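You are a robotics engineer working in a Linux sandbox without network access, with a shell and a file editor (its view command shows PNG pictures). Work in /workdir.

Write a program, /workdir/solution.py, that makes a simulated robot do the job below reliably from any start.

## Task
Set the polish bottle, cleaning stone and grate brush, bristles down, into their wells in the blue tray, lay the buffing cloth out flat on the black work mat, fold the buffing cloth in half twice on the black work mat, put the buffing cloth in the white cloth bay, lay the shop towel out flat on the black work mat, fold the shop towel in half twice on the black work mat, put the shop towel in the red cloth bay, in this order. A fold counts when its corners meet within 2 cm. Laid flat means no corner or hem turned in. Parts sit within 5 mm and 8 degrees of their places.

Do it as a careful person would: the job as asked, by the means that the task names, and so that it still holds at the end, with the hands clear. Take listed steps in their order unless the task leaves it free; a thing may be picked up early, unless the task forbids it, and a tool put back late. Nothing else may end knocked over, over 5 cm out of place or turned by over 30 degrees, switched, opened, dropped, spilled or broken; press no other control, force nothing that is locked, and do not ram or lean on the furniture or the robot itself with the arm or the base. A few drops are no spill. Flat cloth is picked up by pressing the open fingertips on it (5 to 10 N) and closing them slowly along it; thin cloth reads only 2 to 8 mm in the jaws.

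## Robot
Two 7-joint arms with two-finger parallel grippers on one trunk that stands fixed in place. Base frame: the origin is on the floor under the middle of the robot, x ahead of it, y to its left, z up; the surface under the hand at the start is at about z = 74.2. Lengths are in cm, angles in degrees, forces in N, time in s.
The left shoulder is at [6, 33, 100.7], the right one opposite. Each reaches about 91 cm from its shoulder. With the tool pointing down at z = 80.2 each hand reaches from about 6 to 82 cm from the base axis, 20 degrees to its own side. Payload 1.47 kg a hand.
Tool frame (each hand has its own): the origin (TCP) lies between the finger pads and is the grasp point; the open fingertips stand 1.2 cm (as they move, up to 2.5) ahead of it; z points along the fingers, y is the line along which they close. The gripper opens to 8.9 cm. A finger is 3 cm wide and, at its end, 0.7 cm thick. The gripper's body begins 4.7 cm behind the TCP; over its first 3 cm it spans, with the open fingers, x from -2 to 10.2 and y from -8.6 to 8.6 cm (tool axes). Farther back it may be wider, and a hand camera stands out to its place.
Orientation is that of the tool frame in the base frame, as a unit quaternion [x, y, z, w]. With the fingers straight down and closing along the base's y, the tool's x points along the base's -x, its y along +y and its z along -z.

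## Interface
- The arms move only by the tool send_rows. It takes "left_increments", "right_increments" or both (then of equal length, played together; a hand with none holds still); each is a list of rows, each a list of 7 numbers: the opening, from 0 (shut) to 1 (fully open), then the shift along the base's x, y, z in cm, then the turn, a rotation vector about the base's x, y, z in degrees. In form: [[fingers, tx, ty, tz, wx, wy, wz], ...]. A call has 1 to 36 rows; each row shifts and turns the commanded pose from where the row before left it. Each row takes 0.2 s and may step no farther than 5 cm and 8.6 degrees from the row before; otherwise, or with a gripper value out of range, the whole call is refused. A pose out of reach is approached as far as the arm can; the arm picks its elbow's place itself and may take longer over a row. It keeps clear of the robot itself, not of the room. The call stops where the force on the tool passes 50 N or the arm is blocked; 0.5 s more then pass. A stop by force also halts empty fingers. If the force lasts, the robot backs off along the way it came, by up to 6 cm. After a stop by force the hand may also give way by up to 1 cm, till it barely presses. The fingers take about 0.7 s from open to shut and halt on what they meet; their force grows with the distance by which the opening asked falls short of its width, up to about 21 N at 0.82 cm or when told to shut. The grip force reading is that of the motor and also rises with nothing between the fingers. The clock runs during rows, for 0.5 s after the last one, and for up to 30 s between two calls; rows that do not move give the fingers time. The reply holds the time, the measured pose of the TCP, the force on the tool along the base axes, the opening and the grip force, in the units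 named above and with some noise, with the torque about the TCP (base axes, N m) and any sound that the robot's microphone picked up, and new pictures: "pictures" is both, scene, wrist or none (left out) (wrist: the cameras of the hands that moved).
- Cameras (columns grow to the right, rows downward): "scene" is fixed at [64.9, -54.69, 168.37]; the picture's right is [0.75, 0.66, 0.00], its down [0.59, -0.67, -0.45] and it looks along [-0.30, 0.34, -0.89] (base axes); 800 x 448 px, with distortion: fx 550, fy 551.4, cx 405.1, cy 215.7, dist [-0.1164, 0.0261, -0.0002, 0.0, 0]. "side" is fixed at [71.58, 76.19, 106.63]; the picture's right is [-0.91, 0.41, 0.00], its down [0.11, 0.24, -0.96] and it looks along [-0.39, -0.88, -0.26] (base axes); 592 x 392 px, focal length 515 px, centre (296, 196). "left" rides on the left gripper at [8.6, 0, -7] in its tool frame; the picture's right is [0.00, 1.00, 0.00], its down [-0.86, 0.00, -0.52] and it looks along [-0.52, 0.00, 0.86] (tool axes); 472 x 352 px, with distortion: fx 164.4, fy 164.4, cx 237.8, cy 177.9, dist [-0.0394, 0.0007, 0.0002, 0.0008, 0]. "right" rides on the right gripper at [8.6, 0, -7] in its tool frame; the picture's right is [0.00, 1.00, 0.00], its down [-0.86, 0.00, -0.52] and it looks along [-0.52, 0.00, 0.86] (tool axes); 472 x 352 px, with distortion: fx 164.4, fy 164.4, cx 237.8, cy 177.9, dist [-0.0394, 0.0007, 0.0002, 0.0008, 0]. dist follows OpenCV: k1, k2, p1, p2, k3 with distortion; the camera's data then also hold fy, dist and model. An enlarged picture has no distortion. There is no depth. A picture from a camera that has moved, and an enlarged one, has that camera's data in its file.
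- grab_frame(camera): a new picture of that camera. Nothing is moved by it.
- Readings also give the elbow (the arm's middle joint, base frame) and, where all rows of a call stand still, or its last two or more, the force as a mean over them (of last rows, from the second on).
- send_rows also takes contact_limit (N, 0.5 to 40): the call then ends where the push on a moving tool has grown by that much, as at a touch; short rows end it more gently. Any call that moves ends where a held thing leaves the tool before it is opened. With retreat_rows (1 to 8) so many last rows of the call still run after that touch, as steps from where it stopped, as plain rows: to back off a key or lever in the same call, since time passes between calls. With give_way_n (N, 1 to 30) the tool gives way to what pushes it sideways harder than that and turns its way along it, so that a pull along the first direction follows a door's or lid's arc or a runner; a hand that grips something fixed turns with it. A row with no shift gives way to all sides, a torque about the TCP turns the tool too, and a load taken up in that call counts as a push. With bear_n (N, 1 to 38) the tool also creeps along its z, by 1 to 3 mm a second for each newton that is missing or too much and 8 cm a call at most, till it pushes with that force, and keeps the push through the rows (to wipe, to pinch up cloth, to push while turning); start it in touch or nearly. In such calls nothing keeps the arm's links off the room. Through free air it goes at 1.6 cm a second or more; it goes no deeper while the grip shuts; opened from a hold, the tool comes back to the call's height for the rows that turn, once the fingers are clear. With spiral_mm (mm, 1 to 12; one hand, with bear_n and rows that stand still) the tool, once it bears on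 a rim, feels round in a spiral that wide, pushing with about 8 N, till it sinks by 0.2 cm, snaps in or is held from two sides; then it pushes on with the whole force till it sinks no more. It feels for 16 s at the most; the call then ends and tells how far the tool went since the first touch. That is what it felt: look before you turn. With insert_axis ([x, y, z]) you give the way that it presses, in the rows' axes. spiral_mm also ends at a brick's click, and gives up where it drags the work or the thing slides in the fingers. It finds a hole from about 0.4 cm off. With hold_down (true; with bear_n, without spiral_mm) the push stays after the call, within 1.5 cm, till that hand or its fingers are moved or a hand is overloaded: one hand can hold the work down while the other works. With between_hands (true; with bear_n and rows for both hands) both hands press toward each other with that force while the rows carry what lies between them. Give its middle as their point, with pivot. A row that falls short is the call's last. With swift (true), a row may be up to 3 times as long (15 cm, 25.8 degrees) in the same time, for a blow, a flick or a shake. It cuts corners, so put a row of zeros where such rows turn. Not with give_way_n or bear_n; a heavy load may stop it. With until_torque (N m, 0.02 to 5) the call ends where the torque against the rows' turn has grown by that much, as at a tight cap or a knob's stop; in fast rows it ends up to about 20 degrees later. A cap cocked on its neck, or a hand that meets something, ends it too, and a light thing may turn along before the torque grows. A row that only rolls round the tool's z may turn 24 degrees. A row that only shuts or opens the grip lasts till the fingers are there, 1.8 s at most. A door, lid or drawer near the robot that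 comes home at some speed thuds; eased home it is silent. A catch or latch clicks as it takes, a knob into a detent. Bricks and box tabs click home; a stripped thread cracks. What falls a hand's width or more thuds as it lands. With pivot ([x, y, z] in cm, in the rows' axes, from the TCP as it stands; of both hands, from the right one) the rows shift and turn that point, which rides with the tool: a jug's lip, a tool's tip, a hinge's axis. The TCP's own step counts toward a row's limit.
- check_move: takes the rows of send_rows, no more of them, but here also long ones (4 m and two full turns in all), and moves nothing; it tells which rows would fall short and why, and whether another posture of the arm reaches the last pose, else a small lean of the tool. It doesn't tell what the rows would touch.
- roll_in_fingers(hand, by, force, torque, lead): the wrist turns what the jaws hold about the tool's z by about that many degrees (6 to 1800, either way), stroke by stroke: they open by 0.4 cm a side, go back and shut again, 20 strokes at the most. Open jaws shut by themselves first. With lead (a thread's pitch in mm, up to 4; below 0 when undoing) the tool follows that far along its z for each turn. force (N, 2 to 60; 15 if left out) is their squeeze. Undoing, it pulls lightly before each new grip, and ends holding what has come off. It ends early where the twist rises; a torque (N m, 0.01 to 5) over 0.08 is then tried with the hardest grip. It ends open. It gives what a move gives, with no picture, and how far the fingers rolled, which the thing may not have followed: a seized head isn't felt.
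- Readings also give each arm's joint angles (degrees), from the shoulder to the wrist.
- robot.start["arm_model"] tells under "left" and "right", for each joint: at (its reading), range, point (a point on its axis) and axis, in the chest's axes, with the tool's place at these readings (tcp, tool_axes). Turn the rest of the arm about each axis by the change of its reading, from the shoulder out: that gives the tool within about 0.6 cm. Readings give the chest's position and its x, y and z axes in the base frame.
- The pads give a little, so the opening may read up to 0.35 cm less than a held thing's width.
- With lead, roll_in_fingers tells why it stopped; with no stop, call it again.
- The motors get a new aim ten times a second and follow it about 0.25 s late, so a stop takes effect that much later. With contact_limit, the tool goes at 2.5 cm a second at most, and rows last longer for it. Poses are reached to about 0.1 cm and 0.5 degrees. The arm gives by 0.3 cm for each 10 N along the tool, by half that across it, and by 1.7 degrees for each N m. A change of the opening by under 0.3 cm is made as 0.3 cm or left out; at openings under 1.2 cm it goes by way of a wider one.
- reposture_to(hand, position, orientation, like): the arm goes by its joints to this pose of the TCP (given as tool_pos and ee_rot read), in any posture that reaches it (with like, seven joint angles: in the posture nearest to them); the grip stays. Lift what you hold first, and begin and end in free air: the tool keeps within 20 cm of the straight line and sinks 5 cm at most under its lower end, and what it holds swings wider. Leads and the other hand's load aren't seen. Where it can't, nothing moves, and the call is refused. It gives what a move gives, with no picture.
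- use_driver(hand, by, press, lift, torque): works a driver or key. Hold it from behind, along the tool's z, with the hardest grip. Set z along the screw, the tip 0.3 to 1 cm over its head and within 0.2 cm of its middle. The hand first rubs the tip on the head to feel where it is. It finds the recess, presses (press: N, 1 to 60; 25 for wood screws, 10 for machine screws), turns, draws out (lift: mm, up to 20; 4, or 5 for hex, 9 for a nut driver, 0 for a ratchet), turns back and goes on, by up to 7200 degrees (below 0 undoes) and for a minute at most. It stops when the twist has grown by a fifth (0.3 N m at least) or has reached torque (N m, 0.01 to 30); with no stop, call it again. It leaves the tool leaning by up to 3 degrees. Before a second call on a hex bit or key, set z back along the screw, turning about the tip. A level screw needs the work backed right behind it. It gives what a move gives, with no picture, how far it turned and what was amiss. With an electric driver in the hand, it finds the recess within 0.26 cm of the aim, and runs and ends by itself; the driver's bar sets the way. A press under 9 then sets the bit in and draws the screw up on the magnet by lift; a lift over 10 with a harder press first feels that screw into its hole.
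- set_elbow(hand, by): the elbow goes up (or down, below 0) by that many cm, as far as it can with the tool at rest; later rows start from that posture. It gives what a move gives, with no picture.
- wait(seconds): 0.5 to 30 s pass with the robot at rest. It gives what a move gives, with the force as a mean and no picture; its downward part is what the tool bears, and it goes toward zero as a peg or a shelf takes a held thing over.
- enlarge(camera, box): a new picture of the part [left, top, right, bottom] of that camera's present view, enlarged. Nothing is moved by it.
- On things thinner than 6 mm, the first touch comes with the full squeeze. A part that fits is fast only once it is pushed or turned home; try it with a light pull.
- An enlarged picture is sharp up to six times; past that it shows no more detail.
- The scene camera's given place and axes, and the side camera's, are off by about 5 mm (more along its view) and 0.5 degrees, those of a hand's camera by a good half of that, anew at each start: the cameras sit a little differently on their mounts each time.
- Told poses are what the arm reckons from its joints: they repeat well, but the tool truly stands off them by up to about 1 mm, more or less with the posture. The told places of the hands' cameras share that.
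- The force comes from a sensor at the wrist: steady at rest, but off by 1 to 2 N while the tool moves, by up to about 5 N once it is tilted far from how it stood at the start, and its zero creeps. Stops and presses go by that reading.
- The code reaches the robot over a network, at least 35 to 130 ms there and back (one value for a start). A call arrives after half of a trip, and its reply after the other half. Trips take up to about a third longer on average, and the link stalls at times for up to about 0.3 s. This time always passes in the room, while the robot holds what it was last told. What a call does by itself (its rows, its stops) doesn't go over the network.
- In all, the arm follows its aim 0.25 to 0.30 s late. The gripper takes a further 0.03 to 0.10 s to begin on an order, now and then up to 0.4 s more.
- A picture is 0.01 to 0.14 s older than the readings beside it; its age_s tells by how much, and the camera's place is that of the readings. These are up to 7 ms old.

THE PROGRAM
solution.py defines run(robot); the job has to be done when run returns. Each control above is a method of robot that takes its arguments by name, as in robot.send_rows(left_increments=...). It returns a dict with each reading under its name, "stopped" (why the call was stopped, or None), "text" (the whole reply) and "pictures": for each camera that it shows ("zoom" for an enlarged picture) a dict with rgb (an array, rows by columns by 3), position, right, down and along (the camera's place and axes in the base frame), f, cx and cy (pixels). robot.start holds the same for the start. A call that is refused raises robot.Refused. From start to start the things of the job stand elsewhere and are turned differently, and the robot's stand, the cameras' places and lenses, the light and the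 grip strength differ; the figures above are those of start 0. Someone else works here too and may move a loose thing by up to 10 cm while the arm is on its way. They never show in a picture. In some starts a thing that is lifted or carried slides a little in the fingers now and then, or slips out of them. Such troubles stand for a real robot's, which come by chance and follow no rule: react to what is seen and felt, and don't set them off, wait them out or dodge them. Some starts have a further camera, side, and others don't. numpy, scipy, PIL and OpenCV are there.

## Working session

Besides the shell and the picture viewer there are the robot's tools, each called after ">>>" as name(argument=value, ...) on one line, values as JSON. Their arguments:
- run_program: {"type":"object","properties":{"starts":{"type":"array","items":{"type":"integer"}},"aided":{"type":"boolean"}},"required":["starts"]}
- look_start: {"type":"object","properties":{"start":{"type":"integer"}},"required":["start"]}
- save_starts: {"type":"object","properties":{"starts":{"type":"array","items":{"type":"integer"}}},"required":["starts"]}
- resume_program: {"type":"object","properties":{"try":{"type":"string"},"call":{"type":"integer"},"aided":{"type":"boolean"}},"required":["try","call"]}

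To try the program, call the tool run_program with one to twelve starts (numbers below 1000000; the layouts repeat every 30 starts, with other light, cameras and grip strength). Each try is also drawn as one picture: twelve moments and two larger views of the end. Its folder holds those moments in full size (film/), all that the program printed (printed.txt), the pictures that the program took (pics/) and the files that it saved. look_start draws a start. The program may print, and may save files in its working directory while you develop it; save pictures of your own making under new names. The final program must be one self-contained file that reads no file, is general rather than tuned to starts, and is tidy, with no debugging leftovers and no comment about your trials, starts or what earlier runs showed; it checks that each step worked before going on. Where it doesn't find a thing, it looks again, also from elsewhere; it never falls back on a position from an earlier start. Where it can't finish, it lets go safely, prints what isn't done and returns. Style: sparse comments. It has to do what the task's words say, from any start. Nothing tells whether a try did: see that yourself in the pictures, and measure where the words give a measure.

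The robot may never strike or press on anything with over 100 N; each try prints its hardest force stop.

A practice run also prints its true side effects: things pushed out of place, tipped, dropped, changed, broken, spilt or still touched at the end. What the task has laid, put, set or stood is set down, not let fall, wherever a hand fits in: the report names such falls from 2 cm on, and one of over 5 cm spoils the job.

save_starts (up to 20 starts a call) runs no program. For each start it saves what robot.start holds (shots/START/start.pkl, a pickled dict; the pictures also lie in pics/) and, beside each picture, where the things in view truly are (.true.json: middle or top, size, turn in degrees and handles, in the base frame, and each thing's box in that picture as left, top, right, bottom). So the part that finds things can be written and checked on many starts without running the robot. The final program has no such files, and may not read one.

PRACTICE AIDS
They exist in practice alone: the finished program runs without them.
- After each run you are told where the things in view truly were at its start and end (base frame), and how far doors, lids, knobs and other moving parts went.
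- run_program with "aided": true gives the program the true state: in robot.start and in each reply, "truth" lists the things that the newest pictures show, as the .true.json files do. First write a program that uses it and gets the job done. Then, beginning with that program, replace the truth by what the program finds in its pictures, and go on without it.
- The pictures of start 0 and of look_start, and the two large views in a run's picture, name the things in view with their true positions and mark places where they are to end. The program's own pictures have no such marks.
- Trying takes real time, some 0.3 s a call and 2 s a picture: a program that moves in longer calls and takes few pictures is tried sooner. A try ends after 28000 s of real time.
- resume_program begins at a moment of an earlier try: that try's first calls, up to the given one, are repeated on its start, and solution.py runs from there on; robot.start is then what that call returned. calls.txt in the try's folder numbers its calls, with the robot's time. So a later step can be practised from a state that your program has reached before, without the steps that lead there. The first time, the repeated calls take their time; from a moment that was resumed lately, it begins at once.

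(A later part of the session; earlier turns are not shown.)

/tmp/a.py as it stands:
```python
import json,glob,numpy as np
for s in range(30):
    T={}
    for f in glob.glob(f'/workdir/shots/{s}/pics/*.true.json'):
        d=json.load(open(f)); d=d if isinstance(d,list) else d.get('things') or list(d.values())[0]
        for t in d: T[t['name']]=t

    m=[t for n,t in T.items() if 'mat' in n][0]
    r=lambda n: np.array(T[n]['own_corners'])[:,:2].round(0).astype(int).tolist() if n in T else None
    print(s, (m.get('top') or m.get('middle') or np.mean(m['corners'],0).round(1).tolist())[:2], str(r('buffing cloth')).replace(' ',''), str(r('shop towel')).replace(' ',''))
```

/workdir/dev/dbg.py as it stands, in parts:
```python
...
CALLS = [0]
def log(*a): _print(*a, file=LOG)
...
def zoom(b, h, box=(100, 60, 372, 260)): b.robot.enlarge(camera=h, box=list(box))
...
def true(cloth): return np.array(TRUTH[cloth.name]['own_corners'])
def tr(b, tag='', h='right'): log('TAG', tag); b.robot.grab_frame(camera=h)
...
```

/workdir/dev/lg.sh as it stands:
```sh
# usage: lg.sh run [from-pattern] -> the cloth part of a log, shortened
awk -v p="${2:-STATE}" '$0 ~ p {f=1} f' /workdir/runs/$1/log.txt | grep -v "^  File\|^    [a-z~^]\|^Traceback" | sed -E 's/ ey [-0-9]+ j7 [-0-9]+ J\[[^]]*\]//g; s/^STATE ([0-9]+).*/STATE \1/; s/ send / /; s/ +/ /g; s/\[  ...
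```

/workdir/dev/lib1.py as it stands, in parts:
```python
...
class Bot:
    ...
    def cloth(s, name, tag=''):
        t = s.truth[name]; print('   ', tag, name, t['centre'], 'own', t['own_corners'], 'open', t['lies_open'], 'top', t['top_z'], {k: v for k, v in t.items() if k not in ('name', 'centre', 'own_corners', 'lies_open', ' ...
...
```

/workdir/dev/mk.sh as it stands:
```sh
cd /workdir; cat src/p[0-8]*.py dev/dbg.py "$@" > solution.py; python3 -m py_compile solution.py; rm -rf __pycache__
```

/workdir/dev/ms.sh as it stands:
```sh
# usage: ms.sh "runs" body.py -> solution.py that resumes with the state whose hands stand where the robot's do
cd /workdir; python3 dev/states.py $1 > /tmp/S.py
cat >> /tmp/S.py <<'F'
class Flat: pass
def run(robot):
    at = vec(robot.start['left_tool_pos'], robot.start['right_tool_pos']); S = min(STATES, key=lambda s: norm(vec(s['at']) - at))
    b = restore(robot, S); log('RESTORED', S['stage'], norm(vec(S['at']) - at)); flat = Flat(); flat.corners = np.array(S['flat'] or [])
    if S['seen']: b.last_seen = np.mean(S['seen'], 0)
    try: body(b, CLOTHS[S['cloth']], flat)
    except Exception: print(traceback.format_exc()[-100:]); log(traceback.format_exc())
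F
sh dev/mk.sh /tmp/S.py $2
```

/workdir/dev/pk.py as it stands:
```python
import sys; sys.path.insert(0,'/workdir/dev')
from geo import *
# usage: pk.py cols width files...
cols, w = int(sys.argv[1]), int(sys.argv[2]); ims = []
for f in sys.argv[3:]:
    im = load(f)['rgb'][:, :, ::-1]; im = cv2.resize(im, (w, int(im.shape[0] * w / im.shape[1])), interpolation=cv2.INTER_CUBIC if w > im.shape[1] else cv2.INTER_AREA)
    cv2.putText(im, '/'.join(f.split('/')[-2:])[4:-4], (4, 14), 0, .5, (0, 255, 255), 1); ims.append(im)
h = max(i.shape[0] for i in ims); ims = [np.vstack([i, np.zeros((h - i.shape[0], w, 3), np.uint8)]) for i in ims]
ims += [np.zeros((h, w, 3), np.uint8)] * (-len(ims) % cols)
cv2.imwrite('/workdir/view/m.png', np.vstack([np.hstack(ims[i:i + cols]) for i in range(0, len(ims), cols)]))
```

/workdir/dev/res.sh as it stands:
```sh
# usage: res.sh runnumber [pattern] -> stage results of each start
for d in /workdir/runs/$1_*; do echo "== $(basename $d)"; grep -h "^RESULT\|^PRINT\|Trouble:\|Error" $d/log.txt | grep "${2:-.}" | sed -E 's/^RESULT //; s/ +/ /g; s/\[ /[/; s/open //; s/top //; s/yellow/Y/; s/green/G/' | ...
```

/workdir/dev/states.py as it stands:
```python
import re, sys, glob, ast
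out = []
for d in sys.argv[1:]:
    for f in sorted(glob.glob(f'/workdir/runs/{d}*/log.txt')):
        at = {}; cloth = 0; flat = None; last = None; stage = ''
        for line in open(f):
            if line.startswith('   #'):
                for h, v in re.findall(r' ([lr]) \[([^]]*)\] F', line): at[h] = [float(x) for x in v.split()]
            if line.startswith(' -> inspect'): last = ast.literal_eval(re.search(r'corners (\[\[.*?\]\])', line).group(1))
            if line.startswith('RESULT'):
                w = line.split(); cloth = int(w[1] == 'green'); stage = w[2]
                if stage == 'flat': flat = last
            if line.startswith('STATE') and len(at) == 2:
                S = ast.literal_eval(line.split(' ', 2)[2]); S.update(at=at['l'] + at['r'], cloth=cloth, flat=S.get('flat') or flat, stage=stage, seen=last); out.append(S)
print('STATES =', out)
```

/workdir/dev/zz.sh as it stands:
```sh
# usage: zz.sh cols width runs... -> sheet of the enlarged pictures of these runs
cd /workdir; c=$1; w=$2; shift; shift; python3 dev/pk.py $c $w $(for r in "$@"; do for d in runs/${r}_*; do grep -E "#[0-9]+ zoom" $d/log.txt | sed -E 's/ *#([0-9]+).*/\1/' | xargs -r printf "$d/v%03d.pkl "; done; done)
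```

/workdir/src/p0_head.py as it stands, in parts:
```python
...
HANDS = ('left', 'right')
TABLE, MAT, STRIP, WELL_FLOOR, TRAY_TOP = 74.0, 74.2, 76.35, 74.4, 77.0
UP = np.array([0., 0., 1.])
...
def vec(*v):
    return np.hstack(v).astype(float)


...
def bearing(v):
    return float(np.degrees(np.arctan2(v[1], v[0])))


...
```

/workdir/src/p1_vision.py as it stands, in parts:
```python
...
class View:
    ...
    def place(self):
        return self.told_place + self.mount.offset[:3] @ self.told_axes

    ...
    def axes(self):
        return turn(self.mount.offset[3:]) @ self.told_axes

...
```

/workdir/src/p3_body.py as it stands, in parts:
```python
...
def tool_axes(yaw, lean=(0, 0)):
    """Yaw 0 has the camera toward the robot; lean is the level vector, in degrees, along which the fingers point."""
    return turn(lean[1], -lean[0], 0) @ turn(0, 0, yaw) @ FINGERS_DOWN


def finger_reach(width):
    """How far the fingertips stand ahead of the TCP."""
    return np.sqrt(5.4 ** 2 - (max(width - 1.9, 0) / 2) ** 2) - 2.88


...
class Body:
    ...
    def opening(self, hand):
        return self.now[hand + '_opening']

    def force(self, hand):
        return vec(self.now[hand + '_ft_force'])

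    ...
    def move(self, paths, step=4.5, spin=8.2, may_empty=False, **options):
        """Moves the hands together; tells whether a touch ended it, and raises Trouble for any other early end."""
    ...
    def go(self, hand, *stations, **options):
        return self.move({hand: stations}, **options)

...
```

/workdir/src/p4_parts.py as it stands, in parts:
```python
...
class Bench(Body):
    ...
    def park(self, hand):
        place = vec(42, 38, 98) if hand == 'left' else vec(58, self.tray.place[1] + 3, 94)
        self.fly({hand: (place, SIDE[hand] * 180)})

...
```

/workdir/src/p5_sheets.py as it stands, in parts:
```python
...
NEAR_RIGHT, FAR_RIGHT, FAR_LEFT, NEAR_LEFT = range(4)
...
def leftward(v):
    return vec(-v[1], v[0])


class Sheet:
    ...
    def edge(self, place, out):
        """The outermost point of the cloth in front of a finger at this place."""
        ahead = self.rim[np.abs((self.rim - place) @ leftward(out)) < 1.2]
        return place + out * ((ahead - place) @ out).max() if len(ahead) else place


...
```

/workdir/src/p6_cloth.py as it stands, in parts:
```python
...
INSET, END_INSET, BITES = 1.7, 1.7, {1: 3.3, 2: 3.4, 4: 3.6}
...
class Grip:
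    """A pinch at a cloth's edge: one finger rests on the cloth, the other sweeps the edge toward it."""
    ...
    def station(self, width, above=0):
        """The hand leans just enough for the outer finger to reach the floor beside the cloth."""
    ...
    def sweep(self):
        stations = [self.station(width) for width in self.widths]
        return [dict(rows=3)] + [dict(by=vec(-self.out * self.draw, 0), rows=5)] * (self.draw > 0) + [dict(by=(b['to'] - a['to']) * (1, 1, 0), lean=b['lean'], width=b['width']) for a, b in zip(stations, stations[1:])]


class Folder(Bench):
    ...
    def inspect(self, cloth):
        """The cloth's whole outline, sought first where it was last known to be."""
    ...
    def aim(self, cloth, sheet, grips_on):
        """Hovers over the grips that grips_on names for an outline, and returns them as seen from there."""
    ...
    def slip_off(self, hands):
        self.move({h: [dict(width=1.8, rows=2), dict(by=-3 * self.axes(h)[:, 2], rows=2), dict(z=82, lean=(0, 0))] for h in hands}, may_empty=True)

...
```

```bash
cd /workdir; sh dev/res.sh 092 | grep -v "hook\|seen" | cut -c1-140
```

```text
== 092_start1
Y spread #90 0.93 75.5 [[31.6,14.4,74.3],[31.7,-12.6,74.3],[58.1,-13.9,74.3],[58.4,13.8,74.3]] [27. 26.4 27.7 26.8 38.8 37.5]
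Y flat #102 0.99 74.7 [[30.6,14.7,74.3],[30.5,-12.8,74.3],[58.4,-13.8,74.3],[58.5,13.7,74.3]] [27.5 27.9 27.5 27.9 39.8 38.6]
Y fold1 #118 0.52 75.7 [[31.2,15.1,74.3],[30.9,-12.9,74.3],[30.2,-12.5,75.6],[31.4,15.1,75.5]] [28. 1.5 27.6 1.2 27.6 28. ]
Y fold2 #141 c0 [31.2 15.1 74.3] rel [[9.4,-11.6,1.8],[-1.1,-1.1,0.2],[-0.2,0.1,0.7]] max 15.2 xy 15.1
Y bay #156 c0 [23.6 -43. 74.5] rel [[3.4,3.5,1.4],[1.5,1.0,0.3],[-0.6,1.5,1.4]] max 5.1 xy 4.9
Y square #162 c0 [23.5 -43. 74.5] rel [[0.8,2.1,1.2],[-0.4,-0.1,0.0],[-0.6,1.6,1.4]] max 2.8 xy 2.5
G spread #194 0.97 75.7 [[32.4,13.6,74.3],[32.2,-13.7,74.6],[59.4,-13.9,74.1],[59.3,13.6,74.1]] [27.3 27.2 27.5 26.9 38.5 38.5]
G flat #206 1.0 74.7 [[31.2,14.0,74.3],[31.0,-13.9,74.6],[59.0,-14.1,74.1],[59.2,13.7,74.1]] [27.9 28. 27.8 28. 39.5 39.5]
PRINT aise Trouble('the cloth is not in the fingers')
<run_path>.Trouble: the cloth is not in the fingers
<run_path>.Trouble: the cloth is not in the fingers
== 092_start11
Y spread #107 0.95 75.5 [[41.7,14.9,74.3],[41.5,-12.6,74.3],[68.1,-13.9,74.3],[68.3,13.6,74.3]] [27.5 26.6 27.5 26.6 39.1 37.5]
Y flat #119 1.0 74.9 [[41.1,15.1,74.3],[40.6,-12.8,74.3],[68.3,-13.9,74.3],[68.9,13.5,74.3]] [27.9 27.7 27.4 27.8 39.8 38.6]
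Y fold1 #135 0.54 76.1 [[41.3,15.1,74.3],[41.0,-12.8,74.3],[38.3,-10.9,75.3],[42.1,16.6,75.4]] [27.9 3.4 27.8 2. 26.2 29.4]
Y fold2 #158 c0 [41.3 15.1 74.3] rel [[10.3,-8.4,1.8],[0.7,0.9,0.2],[-0.1,1.3,0.2]] max 14.3 xy 14.2
Y bay #171 c0 [41.2 -43.9 74.7] rel [[-0.5,6.6,0.9],[-1.3,2.8,-0.1],[-1.6,1.6,0.9]] max 6.7 xy 6.6
Y square #177 c0 [41.2 -43.9 74.5] rel [[-2.2,5.1,1.1],[-3.3,1.6,0.1],[-3.3,0.6,0.8]] max 5.7 xy 5.6
G spread #214 0.95 75.7 [[41.6,13.6,74.3],[42.0,-13.6,74.6],[68.3,-13.9,74.3],[68.2,13.9,74.3]] [27.2 26.3 27.8 26.6 38.3 38. ]
G flat #226 1.0 75.0 [[40.2,14.1,74.3],[40.8,-13.8,74.6],[68.6,-13.6,74.3],[68.2,14.1,74.3]] [27.9 27.8 27.7 28. 39.7 39.1]
G fold1 #242 0.52 75.9 [[40.4,14.1,74.3],[40.9,-13.8,74.4],[40.3,-13.7,75.5],[40.3,14.2,75.5]] [27.9 1.3 27.9 1.2 27.8 28. ]
G fold2 #267 c0 [40.5 14.1 74.3] rel [[1.0,-1.5,0.7],[0.0,0.4,0.2],[-0.2,0.1,0.2]] max 2.2 xy 2.1
G bay #280 c0 [72.6 -28.5 74.5] rel [[-3.1,-2.0,0.6],[-0.8,-1.4,0.4],[-0.6,-0.4,0.5]] max 3.7 xy 3.7
G square #286 c0 [72.6 -28.5 74.5] rel [[-0.7,0.0,0.9],[0.7,-0.4,0.3],[0.7,0.4,0.4]] max 1.6 xy 1.5
== 092_start12
Y spread #88 0.94 75.5 [[37.0,14.9,74.3],[36.3,-12.2,74.3],[63.0,-13.7,74.3],[63.2,13.9,74.3]] [27.1 26.7 27.6 26.2 38.7 37.5]
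Y flat #100 1.0 74.8 [[35.9,15.3,74.4],[35.2,-12.5,74.3],[63.1,-13.7,74.3],[63.7,13.8,74.3]] [27.8 27.9 27.5 27.8 39.8 38.8]
Y fold1 #118 0.52 75.7 [[36.3,15.5,74.3],[35.6,-12.5,74.3],[35.0,-12.1,75.5],[36.7,15.4,75.5]] [28. 1.4 27.6 1.3 27.7 27.9]
Y fold2 #141 c0 [36.5 15.4 74.4] rel [[8.8,-11.3,1.9],[-0.8,1.5,-0.3],[0.1,-0.1,0.1]] max 16.2 xy 16.0
Y bay #154 c0 [34.2 -41.3 74.5] rel [[4.1,-0.4,1.9],[0.1,-0.5,0.0],[0.2,0.9,0.4]] max 4.5 xy 4.1
Y square #160 c0 [34.1 -41.3 74.5] rel [[1.5,-1.7,1.6],[-0.4,-1.0,0.0],[0.1,0.7,0.1]] max 3.2 xy 2.8
G spread #193 0.95 75.5 [[36.4,13.8,74.3],[36.4,-13.6,74.5],[63.2,-13.9,74.3],[63.0,14.0,74.3]] [27.4 26.8 27.9 26.6 38.5 38.3]
G flat #205 1.0 74.8 [[35.1,14.1,74.3],[35.3,-13.8,74.6],[63.4,-13.8,74.3],[63.2,14.0,74.3]] [27.9 28.1 27.8 28.1 39.7 39.4]
G fold1 #221 0.52 75.8 [[35.2,14.1,74.3],[35.4,-13.8,74.4],[34.5,-13.5,75.4],[35.2,14.3,75.5]] [27.9 1.4 27.8 1.2 27.6 28.1]
G fold2 #246 c0 [35.2 14.1 74.3] rel [[1.1,-0.6,0.6],[-0.8,0.5,0.2],[-0.1,0.2,0.2]] max 2.2 xy 2.2
G bay #258 c0 [67.2 -29.1 74.5] rel [[-2.5,-1.8,0.6],[-1.2,0.1,0.3],[0.0,-0.7,0.5]] max 3.1 xy 3.1
G square #264 c0 [67.2 -29.1 74.5] rel [[0.0,0.1,0.6],[1.1,1.4,0.2],[1.1,-0.1,0.2]] max 1.8 xy 1.8
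== 092_start15
Y spread #92 0.95 75.5 [[34.1,14.8,74.3],[34.0,-12.3,74.3],[60.5,-13.7,74.3],[60.4,13.8,74.3]] [27.1 26.5 27.5 26.3 38.8 37.1]
Y flat #104 1.0 74.8 [[33.0,15.1,74.3],[32.8,-12.6,74.3],[60.8,-13.5,74.3],[60.8,13.8,74.3]] [27.7 28. 27.3 27.8 39.9 38.5]
Y fold1 #120 0.51 75.7 [[33.3,15.3,74.3],[33.0,-12.6,74.3],[32.4,-12.5,75.5],[33.4,15.1,75.5]] [27.9 1.3 27.6 1.2 27.8 27.7]
Y fold2 #143 c0 [33.7 15.3 74.3] rel [[9.8,-11.4,1.5],[-0.8,-0.3,0.0],[0.0,-0.1,0.2]] max 15.4 xy 15.3
Y bay #157 c0 [28.6 -42. 74.8] rel [[9.2,11.2,0.6],[0.4,1.1,0.1],[0.0,0.8,0.1]] max 14.5 xy 14.5
Y square #163 c0 [28.5 -42. 74.5] rel [[7.2,10.0,0.6],[-0.6,0.0,2.5],[-0.6,1.1,1.9]] max 12.8 xy 12.7
G spread #190 0.96 75.6 [[35.5,14.5,74.3],[34.3,-13.1,74.6],[61.2,-13.9,74.3],[62.1,13.4,74.3]] [27.6 26.9 27.3 26.6 38.3 38.4]
G flat #202 0.99 75.5 [[34.3,14.8,74.3],[33.4,-13.2,74.6],[61.5,-13.9,74.3],[62.3,13.3,74.3]] [28. 28.1 27.2 28. 39.5 39.2]
G fold1 #218 0.53 75.8 [[34.5,14.8,74.3],[33.6,-13.2,74.4],[32.3,-12.8,75.5],[33.8,14.9,75.5]] [28. 1.7 27.7 1.4 27.7 28.1]
G fold2 #241 c0 [34.9 14.8 74.3] rel [[0.3,-0.1,0.7],[-1.2,0.5,0.4],[-1.0,0.3,0.2]] max 1.6 xy 1.6
G bay #254 c0 [62.1 -29.7 74.5] rel [[-2.1,-1.3,0.7],[-0.5,0.1,0.5],[0.1,0.3,0.5]] max 2.7 xy 2.7
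G square #260 c0 [62.1 -29.7 74.5] rel [[0.1,0.4,1.0],[1.2,1.5,0.4],[0.8,0.6,0.5]] max 2.0 xy 1.9
== 092_start2
PRINT cleaning stone: stopped in row 3 (right hand): the held thing left the tool; the commanded pose is now the measured one
Y spread #113 0.93 75.5 [[34.4,19.9,74.3],[33.8,-7.3,74.3],[60.5,-8.6,74.3],[60.5,18.9,74.3]] [27.2 26.7 27.5 26.1 38.6 37.4]
Y flat #125 0.99 74.9 [[33.5,20.3,74.5],[32.7,-7.6,74.3],[60.7,-8.7,74.3],[61.0,18.7,74.3]] [27.9 28. 27.4 27.5 39.8 38.6]
Y fold1 #141 0.52 75.7 [[33.7,20.5,74.3],[33.1,-7.5,74.3],[32.6,-7.3,75.5],[33.8,20.3,75.5]] [28. 1.3 27.6 1.2 27.8 27.8]
Y fold2 #168 c0 [34.1 20.3 74.3] rel [[0.0,-0.4,1.5],[-0.4,1.2,-0.2],[0.4,0.3,0.0]] max 2.4 xy 1.6
Y bay #181 c0 [29.3 -38. 74.5] rel [[2.8,1.6,1.5],[-0.3,1.8,0.2],[0.0,1.1,1.0]] max 3.6 xy 3.2
Y square #187 c0 [29.2 -38. 74.5] rel [[0.6,0.4,1.6],[-1.4,0.9,0.0],[-0.5,0.5,0.4]] max 2.6 xy 2.1
G spread #222 0.97 75.7 [[34.2,18.5,74.3],[34.2,-8.6,74.5],[61.2,-8.8,74.3],[61.0,18.9,74.3]] [27.1 27. 27.7 26.8 38.4 38.4]
G flat #234 1.0 75.6 [[33.0,18.8,74.3],[33.2,-8.8,74.6],[61.2,-8.7,74.3],[61.1,19.0,74.3]] [27.6 28. 27.7 28.1 39.4 39.4]
PRINT pped in row 2 (left hand): the held thing left the tool; the commanded pose is now the measured one
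<run_path>.Trouble: stopped in row 2 (left hand): the held thing left the tool; the commanded pose is now the measured one
== 092_start4
Y spread #89 0.94 75.5 [[36.7,4.4,74.3],[36.6,-22.5,74.3],[63.3,-23.9,74.3],[63.0,3.6,74.3]] [26.9 26.7 27.5 26.3 38.8 37.1]
Y flat #101 1.0 74.7 [[35.6,4.7,74.3],[35.5,-22.9,74.3],[63.5,-23.9,74.3],[63.3,3.5,74.3]] [27.6 28. 27.4 27.7 40. 38.3]
PRINT ed in row 12 (right hand): the held thing left the tool; the commanded pose is now the measured one
<run_path>.Trouble: stopped in row 12 (right hand): the held thing left the tool; the commanded pose is now the measured one
== 092_start5
Y spread #88 0.96 75.5 [[31.9,9.9,74.3],[31.4,-17.6,74.3],[58.0,-19.0,74.3],[58.4,8.5,74.3]] [27.5 26.6 27.5 26.5 38.9 37.6]
Y flat #100 0.99 74.7 [[30.9,10.2,74.4],[30.3,-17.7,74.3],[58.3,-18.9,74.3],[58.7,8.5,74.2]] [27.9 28. 27.4 27.9 40. 38.6]
Y fold1 #116 0.5 75.7 [[31.0,10.2,74.4],[30.8,-17.8,74.3],[30.2,-17.4,75.5],[31.4,10.2,75.5]] [28. 1.4 27.6 1.2 27.6 28. ]
Y fold2 #139 c0 [31. 10.2 74.3] rel [[0.9,0.0,1.5],[-0.3,0.4,0.0],[0.3,0.1,0.0]] max 2.0 xy 1.3
Y bay #153 c0 [26.8 -49.3 75.8] rel [[-0.4,3.1,0.0],[-3.5,3.1,-1.2],[-3.4,2.1,-0.7]] max 4.8 xy 4.7
Y square #160 c0 [26.7 -49.3 75.6] rel [[-2.1,2.4,0.2],[-3.7,2.9,-1.0],[-3.4,1.9,-0.8]] max 4.8 xy 4.7
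G spread #189 0.94 75.5 [[31.3,8.2,74.3],[31.6,-19.1,74.5],[58.2,-19.3,74.3],[58.2,8.5,74.3]] [27.3 26.6 27.8 26.9 38.5 38.3]
G flat #201 0.99 75.5 [[30.2,8.4,74.3],[30.6,-19.2,74.6],[58.7,-19.0,74.3],[58.1,8.6,74.3]] [27.6 28.1 27.6 27.9 39.5 39.1]
PRINT ped in row 12 (left hand): the held thing left the tool; the commanded pose is now the measured one
<run_path>.Trouble: stopped in row 12 (left hand): the held thing left the tool; the commanded pose is now the measured one
== 092_start7
PRINT grate brush: stopped in row 1 (right hand): the held thing left the tool; the commanded pose is now the measured one
Y spread #104 0.93 75.5 [[36.6,4.7,74.3],[36.5,-22.5,74.3],[63.1,-23.7,74.3],[63.0,3.8,74.4]] [27.2 26.6 27.5 26.4 38.8 37.3]
Y flat #116 1.0 74.8 [[35.7,5.0,74.3],[35.4,-22.8,74.3],[63.4,-23.6,74.3],[63.3,4.2,74.3]] [27.8 28. 27.8 27.6 39.8 38.8]
Y fold1 #132 0.52 75.7 [[35.7,5.1,74.3],[35.7,-22.8,74.3],[35.0,-22.4,75.5],[36.2,5.2,75.5]] [27.9 1.4 27.6 1.3 27.5 28. ]
Y fold2 #155 c0 [35.7 5.1 74.3] rel [[9.8,-11.9,1.9],[-0.7,-0.5,0.4],[0.1,0.2,0.5]] max 15.6 xy 15.5
Y bay #169 c0 [33.9 -52.1 74.6] rel [[13.1,11.0,2.6],[2.1,0.4,-0.1],[-0.9,2.5,0.9]] max 17.3 xy 17.1
Y square #175 c0 [33.9 -52.1 74.5] rel [[10.3,10.6,2.2],[-0.1,-1.4,0.0],[-1.1,2.3,0.7]] max 16.0 xy 15.9
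G spread #202 0.97 76.0 [[36.7,3.5,74.3],[38.1,-23.4,74.3],[63.4,-24.0,74.3],[63.0,3.6,74.3]] [26.9 25.3 27.6 26.3 38.3 36.7]
G flat #214 1.0 75.5 [[35.3,3.8,74.3],[36.2,-23.9,74.6],[64.0,-23.5,74.3],[63.3,3.9,74.3]] [27.7 27.8 27.4 28. 39.6 38.8]
G fold1 #230 0.53 76.0 [[35.5,3.9,74.3],[36.3,-23.9,74.3],[35.3,-23.9,75.5],[35.0,4.0,75.4]] [27.8 1.6 27.9 1.2 27.8 28. ]
G fold2 #253 c0 [35.5 3.9 74.3] rel [[8.5,-10.8,2.3],[-0.7,-0.4,1.2],[-0.3,0.3,0.4]] max 14.3 xy 14.2
G bay #265 c0 [67.1 -39.4 74.5] rel [[-13.4,-8.5,1.6],[-1.9,-0.1,1.5],[-0.4,-0.7,1.2]] max 15.9 xy 15.9
G square #271 c0 [67.1 -39.4 74.5] rel [[-10.5,-8.1,1.5],[0.8,1.7,0.9],[0.8,0.0,0.6]] max 15.0 xy 15.0
```

```bash
cd /workdir; for d in runs/092_*; do echo "== $d"; grep -h "^RESULT" $d/log.txt | grep "hook [rlu]\|fold2" | sed -E 's/RESULT +//; s/hook //; s/ c0.*max/ max/' | tr '\n' ';'; echo; done; sh dev/lg.sh 092_start4 "^first_fold" | head -20;  sh dev/lg.sh 092_start5 "^first_fold" | tail -12; sh dev/lg.sh 092_start1 "^first_fold" | tail -16;  sh dev/lg.sh 092_start2 "^first_fold" | tail -14
```

```text
== runs/092_start1
right op 0.94 2.38;left op 0.94 0.66;up op 0.94 0.23;land op 0.94 0.23;yellow fold2 #141 max 15.2 xy 15.1;
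== runs/092_start11
right op 0.89 2.37;left op 0.89 0.22;up op 0.89 0.22;land op 0.89 0.22;yellow fold2 #158 max 14.3 xy 14.2;right op 0.93 2.37;left op 0.89 0.3;up op 0.89 0.3;land op 0.89 0.3;green fold2 #267 max 2.2 xy 2.1;
== runs/092_start12
right op 0.99 2.35;left op 0.99 0.23;up op 0.99 0.23;land op 0.99 0.23;yellow fold2 #141 max 16.2 xy 16.0;right op 0.96 2.41;left op 0.96 0.32;up op 0.96 0.29;land op 0.96 0.29;green fold2 #246 max 2.2 xy 2.2;
== runs/092_start15
right op 0.99 2.37;left op 0.99 0.51;up op 0.99 0.24;land op 0.99 0.24;yellow fold2 #143 max 15.4 xy 15.3;right op 0.8 2.43;left op 0.8 0.24;up op 0.8 0.24;land op 0.83 0.24;green fold2 #241 max 1.6 xy 1.6;
== runs/092_start2
right op 0.24 2.4;left op 0.24 0.32;up op 0.24 0.2;land op 0.24 0.2;yellow fold2 #168 max 2.4 xy 1.6;
== runs/092_start4

== runs/092_start5
right op 0.23 2.39;left op 0.23 0.19;up op 0.23 0.19;land op 0.23 0.19;yellow fold2 #139 max 2.0 xy 1.3;
== runs/092_start7
right op 0.96 2.37;left op 0.96 0.18;up op 0.96 0.18;land op 0.96 0.18;yellow fold2 #155 max 15.6 xy 15.5;right op 1.04 2.44;left op 1.04 0.3;up op 1.04 0.3;land op 1.04 0.3;green fold2 #253 max 14.3 xy 14.2;
first_fold (buffing cloth [area 736 corners [[35.5,-22.9],[63.3,-24.0],[63.3,3.5],[35.7,4.6]] sides [27.78 27.54 27.65 27.45] gaps [0.21 0.4 0.64 0.22]])
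aim (buffing cloth [area 736 corners [[35.5,-22.9],[63.3,-24.0],[63.3,3.5],[35.7,4.6]] sides [27.78 27.54 27.65 27.45] gaps [0.21 0.4 0.64 0.22]] )
 #102 t191.9 l [61.85 1.76 86. ] F[0.3,-0.5,0.1] op 0.0 gf 23.0 r [61.95 -22.24 86.05] F[-0.3,-0.2,0.0] op 0.0 gf 22.3 
 #103 look right
 #104 look left
 -> aim {right:[[63.29 -22.32] yaw -91] left:[[63.29 1.7 ] yaw 269]}
pinch ({right:[[63.29 -22.32] yaw -91] left:[[63.29 1.7 ] yaw 269]})
 #105 t193.6 l [62.3 1.73 77.34] F[0.0,-0.1,-0.5] op 4.55 gf 0.0 r [62.29 -22.26 77.22] F[-0.2,-0.5,0.1] op 4.58 gf 0.1 
 #106 t194.8 l [62.33 1.71 76.76] F[0.4,-0.3,0.3] op 4.55 gf 0.0 r [62.44 -22.3 76.78] F[0.0,-0.4,0.3] op 4.58 gf 0.1 
 #107 t198.6 {'bear_n': 6} l [60.7 1.67 76.83] F[0.5,-0.5,0.5] op 0.73 gf 0.5 r [60.67 -22.29 76.64] F[0.5,-0.1,0.9] op 0.63 gf 0.1 12 (right hand): the held thing left the tool; the commanded
PRINT ed in row 12 (right hand): the held thing left the tool; the commanded pose is now the measured one

 ~~~~~~~~^^^^^^^^^^
<run_path>.Trouble: stopped in row 12 (right hand): the held thing left the tool; the commanded pose is now the measured one

 #203 look right
 #204 look left
 -> aim {right:[[58.57 -17.87] yaw -89] left:[[58.29 6.93] yaw 271]}
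pinch ({right:[[58.57 -17.87] yaw -89] left:[[58.29 6.93] yaw 271]})
 #205 t374.2 l [57.39 6.93 77.26] F[0.3,-0.3,-0.2] op 4.56 gf 0.0 r [57.56 -17.9 77.26] F[0.4,0.7,0.1] op 4.6 gf 0.0 
 #206 t376.2 l [57.42 6.94 76.7 ] F[0.2,-0.3,-0.1] op 4.56 gf 0.0 r [57.66 -17.93 76.71] F[-0.6,0.3,0.4] op 4.6 gf 0.0 
 #207 t379.8 {'bear_n': 6} l [55.73 6.91 76.82] F[0.6,-0.5,0.6] op 0.76 gf 0.0 r [55.95 -17.93 76.86] F[-0.5,0.4,0.8] op 0.68 gf 0.6 12 (left hand): the held thing left the tool; the commanded 
PRINT ped in row 12 (left hand): the held thing left the tool; the commanded pose is now the measured one

 ~~~~~~~~^^^^^^^^^^
<run_path>.Trouble: stopped in row 12 (left hand): the held thing left the tool; the commanded pose is now the measured one

 #209 look left
 -> aim {right:[[58.98 -12.6 ] yaw -90] left:[[59.13 11.77] yaw 270]}
pinch ({right:[[58.98 -12.6 ] yaw -90] left:[[59.13 11.77] yaw 270]})
 #210 t381.6 l [58.15 11.76 77.31] F[0.4,0.2,0.0] op 4.56 gf 0.1 r [57.96 -12.58 77.31] F[-0.4,0.3,-0.3] op 4.56 gf 0.1 
 #211 t382.9 l [58.17 11.75 76.76] F[0.4,0.0,-0.2] op 4.56 gf 0.1 r [58. -12.58 76.79] F[-0.5,-0.2,0.5] op 4.56 gf 0.0 
 #212 t385.9 {'bear_n': 6} l [56.74 11.81 76.87] F[4.1,0.0,5.5] op 0.74 gf 2.0 r [56.55 -12.48 76.89] F[3.2,1.7,5.3] op 0.9 gf 4.1 
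 #213 t386.9 l [56.57 11.79 76.88] F[2.6,-0.2,3.5] op 0.7 gf 1.3 r [56.39 -12.46 76.89] F[2.3,1.3,3.1] op 0.9 gf 3.9 
 #214 t392.5 l [56.44 11.81 76.8 ] F[2.2,-0.1,2.9] op 0.0 gf 9.0 r [56.33 -12.48 76.89] F[2.1,1.6,3.1] op 0.9 gf 4.0 
 #215 t394.8 l [56.29 11.79 76.83] F[-0.2,0.1,4.1] op 0.35 gf 0.1 r [56.37 -12.48 76.91] F[-0.9,0.1,1.6] op 1.25 gf 0.2 
 #216 t395.8 l [56.44 11.79 76.8 ] F[1.0,0.3,3.6] op 0.0 gf 19.9 r [56.4 -12.24 77.09] F[-0.8,1.9,4.3] op 0.2 gf 25.2 
PRINT aise Trouble('the cloth is not in the fingers')
<run_path>.Trouble: the cloth is not in the fingers

 ~~~~~~~~^^^^^^^^^^
<run_path>.Trouble: the cloth is not in the fingers

 #235 t439.4 l [60.38 17.03 86.17] F[0.3,-0.3,0.3] op 0.0 gf 22.7 r [60.15 -7.33 86.15] F[-0.2,-0.5,0.2] op 0.0 gf 22.7 
 #236 look right
 #237 look left
 -> aim {right:[[61.34 -7.24] yaw -90] left:[[61.34 17.11] yaw 270]}
pinch ({right:[[61.34 -7.24] yaw -90] left:[[61.34 17.11] yaw 270]})
 #238 t441.5 l [60.29 17.06 77.14] F[0.1,0.3,0.2] op 4.61 gf 0.0 r [60.33 -7.26 77.25] F[-0.2,-0.3,0.2] op 4.61 gf 0.0 
 #239 t443.4 l [60.48 17.12 76.81] F[-0.3,-0.1,0.1] op 4.61 gf 0.1 r [60.45 -7.34 76.71] F[-0.1,-0.2,0.4] op 4.61 gf 0.1 
 #240 t446.5 {'bear_n': 6} l [58.75 17.09 76.83] F[1.7,-0.4,3.4] op 0.41 gf 0.1 r [58.73 -7.31 76.83] F[0.4,-1.4,4.4] op 0.59 gf 0.1 
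 #241 t447.7 l [58.67 17.1 76.89] F[1.1,0.2,1.2] op 0.77 gf 0.1 r [58.7 -7.31 76.85] F[0.4,-0.6,1.0] op 0.59 gf 0.1 2 (left hand): the held thing left the tool; the commanded p
PRINT pped in row 2 (left hand): the held thing left the tool; the commanded pose is now the measured one

 ~~~~~~~~^^^^^^^^^^
<run_path>.Trouble: stopped in row 2 (left hand): the held thing left the tool; the commanded pose is now the measured one
```

```bash
cd /workdir; cat > dev/z3.py <<'E'
def cs(b, cloth, what, h):
    tr(b, h=h); c = true(cloth); k = (1, 2) if h == 'right' else (0, 3)
    log('RESULT', cloth.tint, what, '#%d' % CALLS[0], 'hand', b.place(h).round(2), 'op', b.opening(h), 'F', b.force(h), 'bot', c[k[0]], 'top', c[k[1]])
def trial(b, cloth, sheet, h, bite, pre=0, steps=True):
    self = b; k = 0 if h == 'right' else 2
    out = sheet.outs[k]; far = leftward(out) * (1 if h == 'right' else -1); start = sheet.corners[NEAR_RIGHT if h == 'right' else NEAR_LEFT] + far * .5
    yaw = bearing(far) + (0 if h == 'right' else 360 * 0)
    b.park(HANDS[h == 'left'])
    BITES[2] = bite
    grips = self.aim(cloth, sheet, lambda s: {h: Grip(s.edge(start + far * END_INSET, out), out, yaw, 2)}); g = grips[h]
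    Z = lambda: zoom(b, h, (170, 130, 302, 230))
    cs(b, cloth, 'before', h)
    if pre:
        S = lambda w, up: dict(to=vec(g.edge - out * (bite - w / 2), MAT + .2 + finger_reach(w) + up), yaw=yaw, lean=(0, 0), width=w)
        w = bite - .55
        b.go(h, S(w, 4), S(w, 1.3), dict(S(w, .1), rows=3), dict(rows=1))
        b.go(h, dict(rows=3), dict(by=vec(-out * pre / 2, 0), width=w - pre, rows=5), bear_n=6, may_empty=True); Z(); cs(b, cloth, 'pre', h)
        b.go(h, dict(by=UP * 1.5, rows=2), dict(by=UP * 2), may_empty=True); Z(); cs(b, cloth, 'pre off', h)
    self.move({h: [g.station(g.widths[0], above) for above in (4, .8)] for h, g in grips.items()})
    self.move({h: [dict(g.station(g.widths[0], .25), rows=2), dict(rows=1)] for h, g in grips.items()})
    S = g.sweep()
    for part in ((S[:7], S[7:]) if steps else (S,)):
        self.move({h: part}, bear_n=6, may_empty=True); Z(); cs(b, cloth, 'sweep', h)
    self.move({h: [dict(by=-.22 * self.axes(h)[:, 2], rows=2)] for h in grips}, may_empty=True)
    self.move({h: [dict(width=0)] for h in grips}); b.go(h, dict(rows=2))
    b.go(h, dict(by=vec(-out, 3)), step=2); Z(); cs(b, cloth, 'up', h)
    b.go(h, dict(by=vec(out, -2.5)), step=2); b.slip_off([h])
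def body(b, cloth, flat):
    sheet = b.inspect(cloth)
    for a in TRIALS: trial(b, cloth, sheet, *a)
E
(cat dev/z3.py; echo "TRIALS = [('right', 1.7), ('left', 3.4, 1.6)]") > /tmp/a.py; sh dev/ms.sh 076 /tmp/a.py
```

```text
(no output)
```

>>> resume_program(try="076_start28", call=217, aided=true)

```text
start 28: the program ran to its end; ended at 448 s after 50 calls; force stops 0; side effects: none; picture: runs/093_start28/film.png
truly, at the start (base frame, cm): polish bottle middle [55.1, -21.6, 80.1], turned -42.0 degrees; cleaning stone middle [63.4, -9.0, 76.3], turned 173.0 degrees; grate brush middle [44.8, -14.5, 76.1], turned 79.0 degrees; buffing cloth middle [39.5, 22.6, 74.6], its own corners [[29.0, 35.9, 74.1], [30.5, 9.8, 74.1], [49.3, 8.9, 74.1], [49.3, 35.1, 74.1]], 62% lying open; black work mat top [50.6, -11.1, 74.2], turned -90.0 degrees; white cloth bay top [41.6, -45.3, 74.3], turned -90.0 degrees; shop towel middle [67.2, 22.5, 74.8], its own corners [[64.6, 37.5, 74.1], [51.6, 14.6, 74.2], [72.5, 7.3, 74.1], [81.8, 31.4, 74.1]], 61% lying open; red cloth bay top [59.6, -45.3, 74.3], turned -90.0 degrees; care kit tray middle [50.6, -42.1, 75.5], turned -90.0 degrees
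truly, at the end (base frame, cm): polish bottle middle [38.0, -32.6, 80.3], turned -42.0 degrees; cleaning stone middle [46.6, -32.5, 76.5], turned 90.0 degrees; grate brush middle [60.1, -32.5, 76.3], turned 90.0 degrees; buffing cloth middle [42.0, -45.2, 75.4], its own corners [[36.6, -47.8, 74.7], [36.9, -50.6, 75.8], [35.0, -50.7, 75.2], [34.6, -48.7, 74.7]], 23% lying open; black work mat top [50.6, -11.1, 74.2], turned -90.0 degrees; white cloth bay top [41.7, -45.3, 74.3], turned -90.0 degrees; shop towel middle [41.6, -10.4, 74.6], its own corners [[35.5, 3.0, 74.3], [35.2, -23.4, 74.8], [34.5, -23.5, 75.3], [34.9, 3.0, 74.8]], 51% lying open; red cloth bay top [59.7, -45.3, 74.3], turned -90.0 degrees; care kit tray middle [50.7, -42.1, 75.5], turned -90.0 degrees
```

```bash
cd /workdir; sh dev/res.sh 093; sh dev/zz.sh 4 300 093
```

```text
== 093_start28
G before #7 hand [36.53 -24.68 85.91] op 0.0 F [ 0.3 -0.1 0.2] bot [ 35.5 -24. 74.3] [ 34.8 -23.8 75.4]
G sweep #12 hand [36.68 -23.24 76.81] op 1.45 F [-0.4 -1.5 5.2] bot [ 35.5 -23.6 74.6] [ 34.4 -23.6 75. ]
G sweep #15 hand [36.84 -22.91 76.81] op 0.49 F [ 0.5 -1.4 6.3] bot [ 36. -22.8 75.2] [ 35.1 -22.8 75.4]
G up #21 hand [36.64 -21.95 79.74] op 0.23 F [ 0.2 -0.3 0.1] bot [ 35.8 -21.8 78.1] [ 34.9 -21.7 78.4]
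G before #27 hand [36.95 2.84 86.05] op 0.0 F [0.2 -0.4 0.3] bot [35.7 3.9 74.3] [35.4 4. 75.4]
G pre #31 hand [36.92 0.97 76.95] op 1.19 F [0.8 2.4 5.2] bot [35.7 3.9 74.3] [35.2 3.1 74.7]
G pre off #34 hand [36.79 0.9 80.27] op 1.16 F [0.4 -0.3 0.1] bot [35.7 3.9 74.3] [35.1 3.6 75.1]
G sweep #39 hand [36.83 1.33 76.82] op 1.91 F [-0.9 0.4 5.8] bot [35.5 2. 74.4] [35. 2.1 74.8]
G sweep #42 hand [36.84 0.98 76.83] op 0.89 F [-0.3 2.3 5.2] bot [35.5 1.2 74.3] [35. 1.2 74.7]
G up #48 hand [36.68 -0.07 79.82] op 0.69 F [0.3 -0.2 0. ] bot [35.4 0. 77.3] [34.9 0.1 77.7]
```

View /workdir/view/m.png

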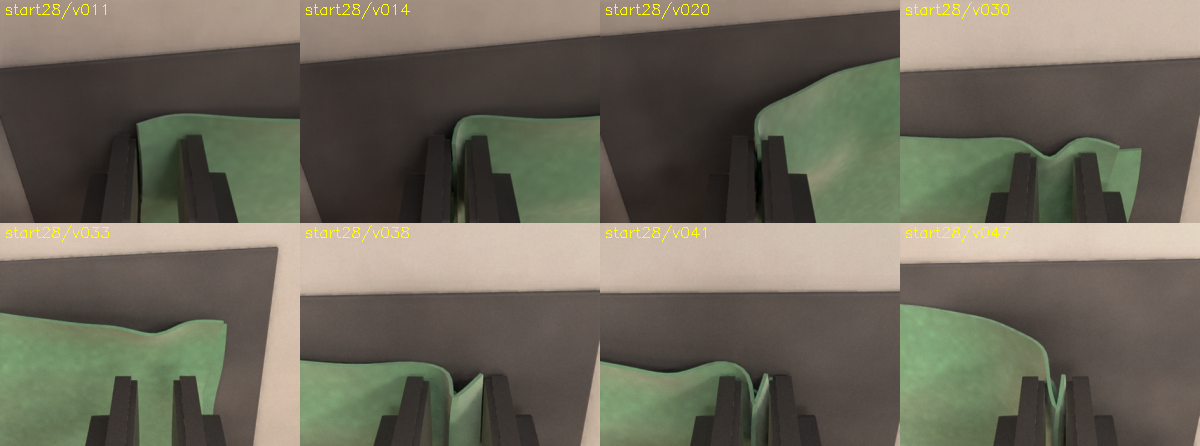

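```bash
cd /workdir; (cat dev/z3.py; echo "TRIALS = [('right', 1.7), ('left', 1.7)]") > /tmp/a.py; sh dev/ms.sh 076 /tmp/a.py
```

```text
(no output)
```

>>> resume_program(try="076_start0", call=131, aided=true)

```text
start 0: the program ran to its end; ended at 276 s after 44 calls; force stops 0; side effects: none; picture: runs/094_start0/film.png
truly, at the start (base frame, cm): polish bottle middle [46.0, -0.5, 80.1], turned 168.0 degrees; cleaning stone middle [33.0, -6.5, 76.3], turned -17.0 degrees; grate brush middle [51.1, -21.3, 76.1], turned -60.0 degrees; buffing cloth middle [29.9, 26.3, 74.5], its own corners [[19.6, 39.8, 74.1], [20.8, 13.5, 74.1], [39.4, 12.4, 74.1], [40.0, 38.9, 74.1]], 64% lying open; black work mat top [40.6, -11.1, 74.2], turned -90.0 degrees; white cloth bay top [31.6, -45.3, 74.3], turned -90.0 degrees; shop towel middle [59.6, 26.7, 74.9], its own corners [[54.1, 40.9, 74.1], [45.8, 15.9, 74.2], [67.5, 12.9, 74.1], [72.2, 38.2, 74.1]], 61% lying open; red cloth bay top [49.6, -45.3, 74.3], turned -90.0 degrees; care kit tray middle [40.6, -42.1, 75.5], turned -90.0 degrees
truly, at the end (base frame, cm): polish bottle middle [27.8, -32.5, 80.3], turned 168.0 degrees; cleaning stone middle [36.6, -32.4, 76.5], turned -91.0 degrees; grate brush middle [50.0, -32.6, 76.3], turned -91.0 degrees; buffing cloth middle [36.7, -9.3, 74.5], its own corners [[30.3, 4.5, 74.3], [31.1, -22.8, 74.3], [30.0, -22.3, 75.1], [30.1, 4.8, 75.4]], 52% lying open; black work mat top [40.6, -11.1, 74.2], turned -90.0 degrees; white cloth bay top [31.6, -45.3, 74.3], turned -90.0 degrees; shop towel middle [59.6, 26.7, 74.9], its own corners [[54.1, 40.9, 74.1], [45.8, 15.9, 74.2], [67.5, 12.9, 74.1], [72.2, 38.2, 74.1]], 61% lying open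; red cloth bay top [49.6, -45.3, 74.3], turned -90.0 degrees; care kit tray middle [40.6, -42.1, 75.5], turned -90.0 degrees
```

```bash
cd /workdir; sh dev/res.sh 094; sh dev/zz.sh 3 300 094
```

```text
== 094_start0
Y before #8 hand [32.24 -23.4 86.02] op 0.0 F [0. 0.1 1. ] bot [ 31. -23.1 74.3] [ 30.5 -22.7 75.5]
Y sweep #13 hand [32.39 -22.33 76.78] op 1.44 F [-1.1 -3.4 8.9] bot [ 31. -22.7 74.2] [ 30. -22.7 75. ]
Y sweep #16 hand [32.4 -21.93 76.84] op 0.67 F [-0.8 -3.9 8.6] bot [ 31. -22.3 74.2] [ 30. -21.7 74.7]
Y up #22 hand [32.39 -20.91 79.93] op 0.16 F [ 0. -0.6 0.8] bot [ 31.1 -22.8 74.3] [ 30. -20.5 77.8]
Y before #28 hand [32.23 4.87 85.98] op 0.0 F [0.2 0. 0. ] bot [30.5 4.8 74.3] [30.6 4.9 75.5]
Y sweep #33 hand [32.22 3.96 76.83] op 1.54 F [-1.2 5.1 9.1] bot [30.4 4.7 74.2] [30.1 4.6 74.8]
Y sweep #36 hand [32.23 3.59 76.79] op 0.77 F [-0.4 3.1 6.9] bot [30.4 3.9 74.2] [30.2 3.5 75.1]
Y up #42 hand [32.09 2.54 79.9 ] op 0.13 F [-0.4 -0.2 0.2] bot [30.3 4.5 74.3] [30.2 2.5 78.4]
```

View /workdir/view/m.png

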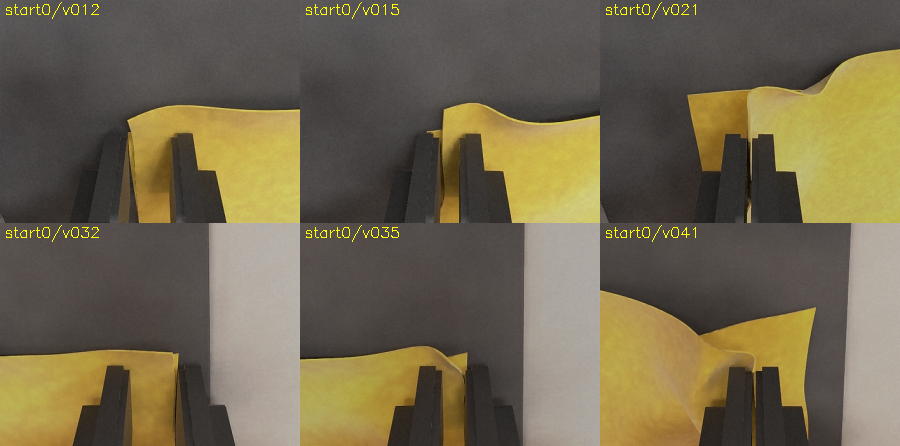

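```bash
cd /workdir; cat > dev/z4.py <<'E'
def cs(b, cloth, what, h):
    zoom(b, h, (170, 130, 302, 230)); tr(b, h=h); c = true(cloth); k = (1, 2) if h == 'right' else (0, 3)
    log('RESULT', cloth.tint, what, '#%d' % CALLS[0], 'hand', b.place(h).round(2), 'op', b.opening(h), 'F', b.force(h), 'bot', c[k[0]], 'upper', c[k[1]])
def pose(g, width, angle, inward, height, finger=1):
    lean = -g.out * angle
    _, across, along = tool_axes(g.yaw, lean).T
    place = vec(g.edge - g.out * inward, MAT + height) - along * finger_reach(width) + finger * across * np.sign(across[:2] @ g.out) * width / 2
    return dict(to=place, yaw=g.yaw, lean=lean, width=width)
def steps(S): return [dict(by=b['to'] - a['to'], lean=b['lean'], width=b['width']) for a, b in zip(S, S[1:])]
def trial(b, cloth, sheet, h, bite, way):
    self = b; k = 0 if h == 'right' else 2
    out = sheet.outs[k]; far = leftward(out) * (1 if h == 'right' else -1); start = sheet.corners[NEAR_RIGHT if h == 'right' else NEAR_LEFT] + far * .5
    yaw = bearing(far)
    b.park(HANDS[h == 'left'])
    g = self.aim(cloth, sheet, lambda s: {h: Grip(s.edge(start + far * END_INSET, out), out, yaw, 2)})[h]
    S = [pose(g, w, a, bite, .09 + .7 * np.sin(np.radians(max(-a, 0)))) for w, a in way]
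    b.go(h, dict(S[0], z=S[0]['to'][2] + 4), dict(S[0], z=S[0]['to'][2] + .8), dict(S[0], z=S[0]['to'][2] + .25, rows=3), dict(rows=1))
    R = steps(S); n = len(R)
    for part in ([dict(rows=3)] + R[:n - 6], R[n - 6:n - 4], R[n - 4:]):
        self.move({h: part}, bear_n=6, may_empty=True); cs(b, cloth, 'sweep', h)
    w = way[-1][0]; s = bite - w
    b.go(h, pose(g, w, 6, s, .4, -1), pose(g, w - .4, 6, s, .4, -1), pose(g, w - .8, 6, s, .4, -1), pose(g, .6, 6, s, .4, -1), may_empty=True); cs(b, cloth, 'meet', h)
    self.move({h: [dict(width=0)]}); b.go(h, dict(rows=2))
    b.go(h, dict(by=vec(-out, 3)), step=2); cs(b, cloth, 'up', h)
    b.go(h, dict(by=vec(out, -2.5)), step=2); b.slip_off([h])
def body(b, cloth, flat):
    sheet = b.inspect(cloth)
    for a in TRIALS: trial(b, cloth, sheet, *a)
A = [(4.6, 2), (4.2, 2.2), (3.8, 2.4), (3.4, 2.6), (3.05, 2.6), (3.05, -2), (2.7, -8), (2.35, -10), (2.35, -4), (2.0, 0), (1.7, 4)]
B = [(3.2, 2.5), (2.8, 2.5), (2.4, 2.5), (2.0, 2.5), (1.65, 2.5), (1.65, -5), (1.3, -12), (1.3, -16), (1.3, -10), (1.0, -4), (1.0, 3)]
E
(cat dev/z4.py; echo "TRIALS = [('right', 3.4, A), ('left', 1.95, B)]") > /tmp/a.py; sh dev/ms.sh 076 /tmp/a.py
```

```text
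(no output)
```

>>> resume_program(try="076_start0", call=131, aided=true)

```text
start 0: the program ran to its end; ended at 281 s after 50 calls; force stops 0; side effects: none; picture: runs/095_start0/film.png
truly, at the start (base frame, cm): polish bottle middle [46.0, -0.5, 80.1], turned 168.0 degrees; cleaning stone middle [33.0, -6.5, 76.3], turned -17.0 degrees; grate brush middle [51.1, -21.3, 76.1], turned -60.0 degrees; buffing cloth middle [29.9, 26.3, 74.5], its own corners [[19.6, 39.8, 74.1], [20.8, 13.5, 74.1], [39.4, 12.4, 74.1], [40.0, 38.9, 74.1]], 64% lying open; black work mat top [40.6, -11.1, 74.2], turned -90.0 degrees; white cloth bay top [31.6, -45.3, 74.3], turned -90.0 degrees; shop towel middle [59.6, 26.7, 74.9], its own corners [[54.1, 40.9, 74.1], [45.8, 15.9, 74.2], [67.5, 12.9, 74.1], [72.2, 38.2, 74.1]], 61% lying open; red cloth bay top [49.6, -45.3, 74.3], turned -90.0 degrees; care kit tray middle [40.6, -42.1, 75.5], turned -90.0 degrees
truly, at the end (base frame, cm): polish bottle middle [27.8, -32.5, 80.3], turned 168.0 degrees; cleaning stone middle [36.6, -32.4, 76.5], turned -91.0 degrees; grate brush middle [50.0, -32.6, 76.3], turned -91.0 degrees; buffing cloth middle [36.9, -9.6, 74.4], its own corners [[30.4, 4.9, 74.3], [31.2, -23.0, 74.3], [30.3, -22.8, 75.1], [29.6, 3.7, 75.5]], 52% lying open; black work mat top [40.6, -11.1, 74.2], turned -90.0 degrees; white cloth bay top [31.6, -45.3, 74.3], turned -90.0 degrees; shop towel middle [59.6, 26.7, 74.9], its own corners [[54.1, 40.9, 74.1], [45.8, 15.9, 74.2], [67.5, 12.9, 74.1], [72.2, 38.2, 74.1]], 61% lying open; red cloth bay top [49.6, -45.3, 74.3], turned -90.0 degrees; care kit tray middle [40.6, -42.1, 75.5], turned -90.0 degrees
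```

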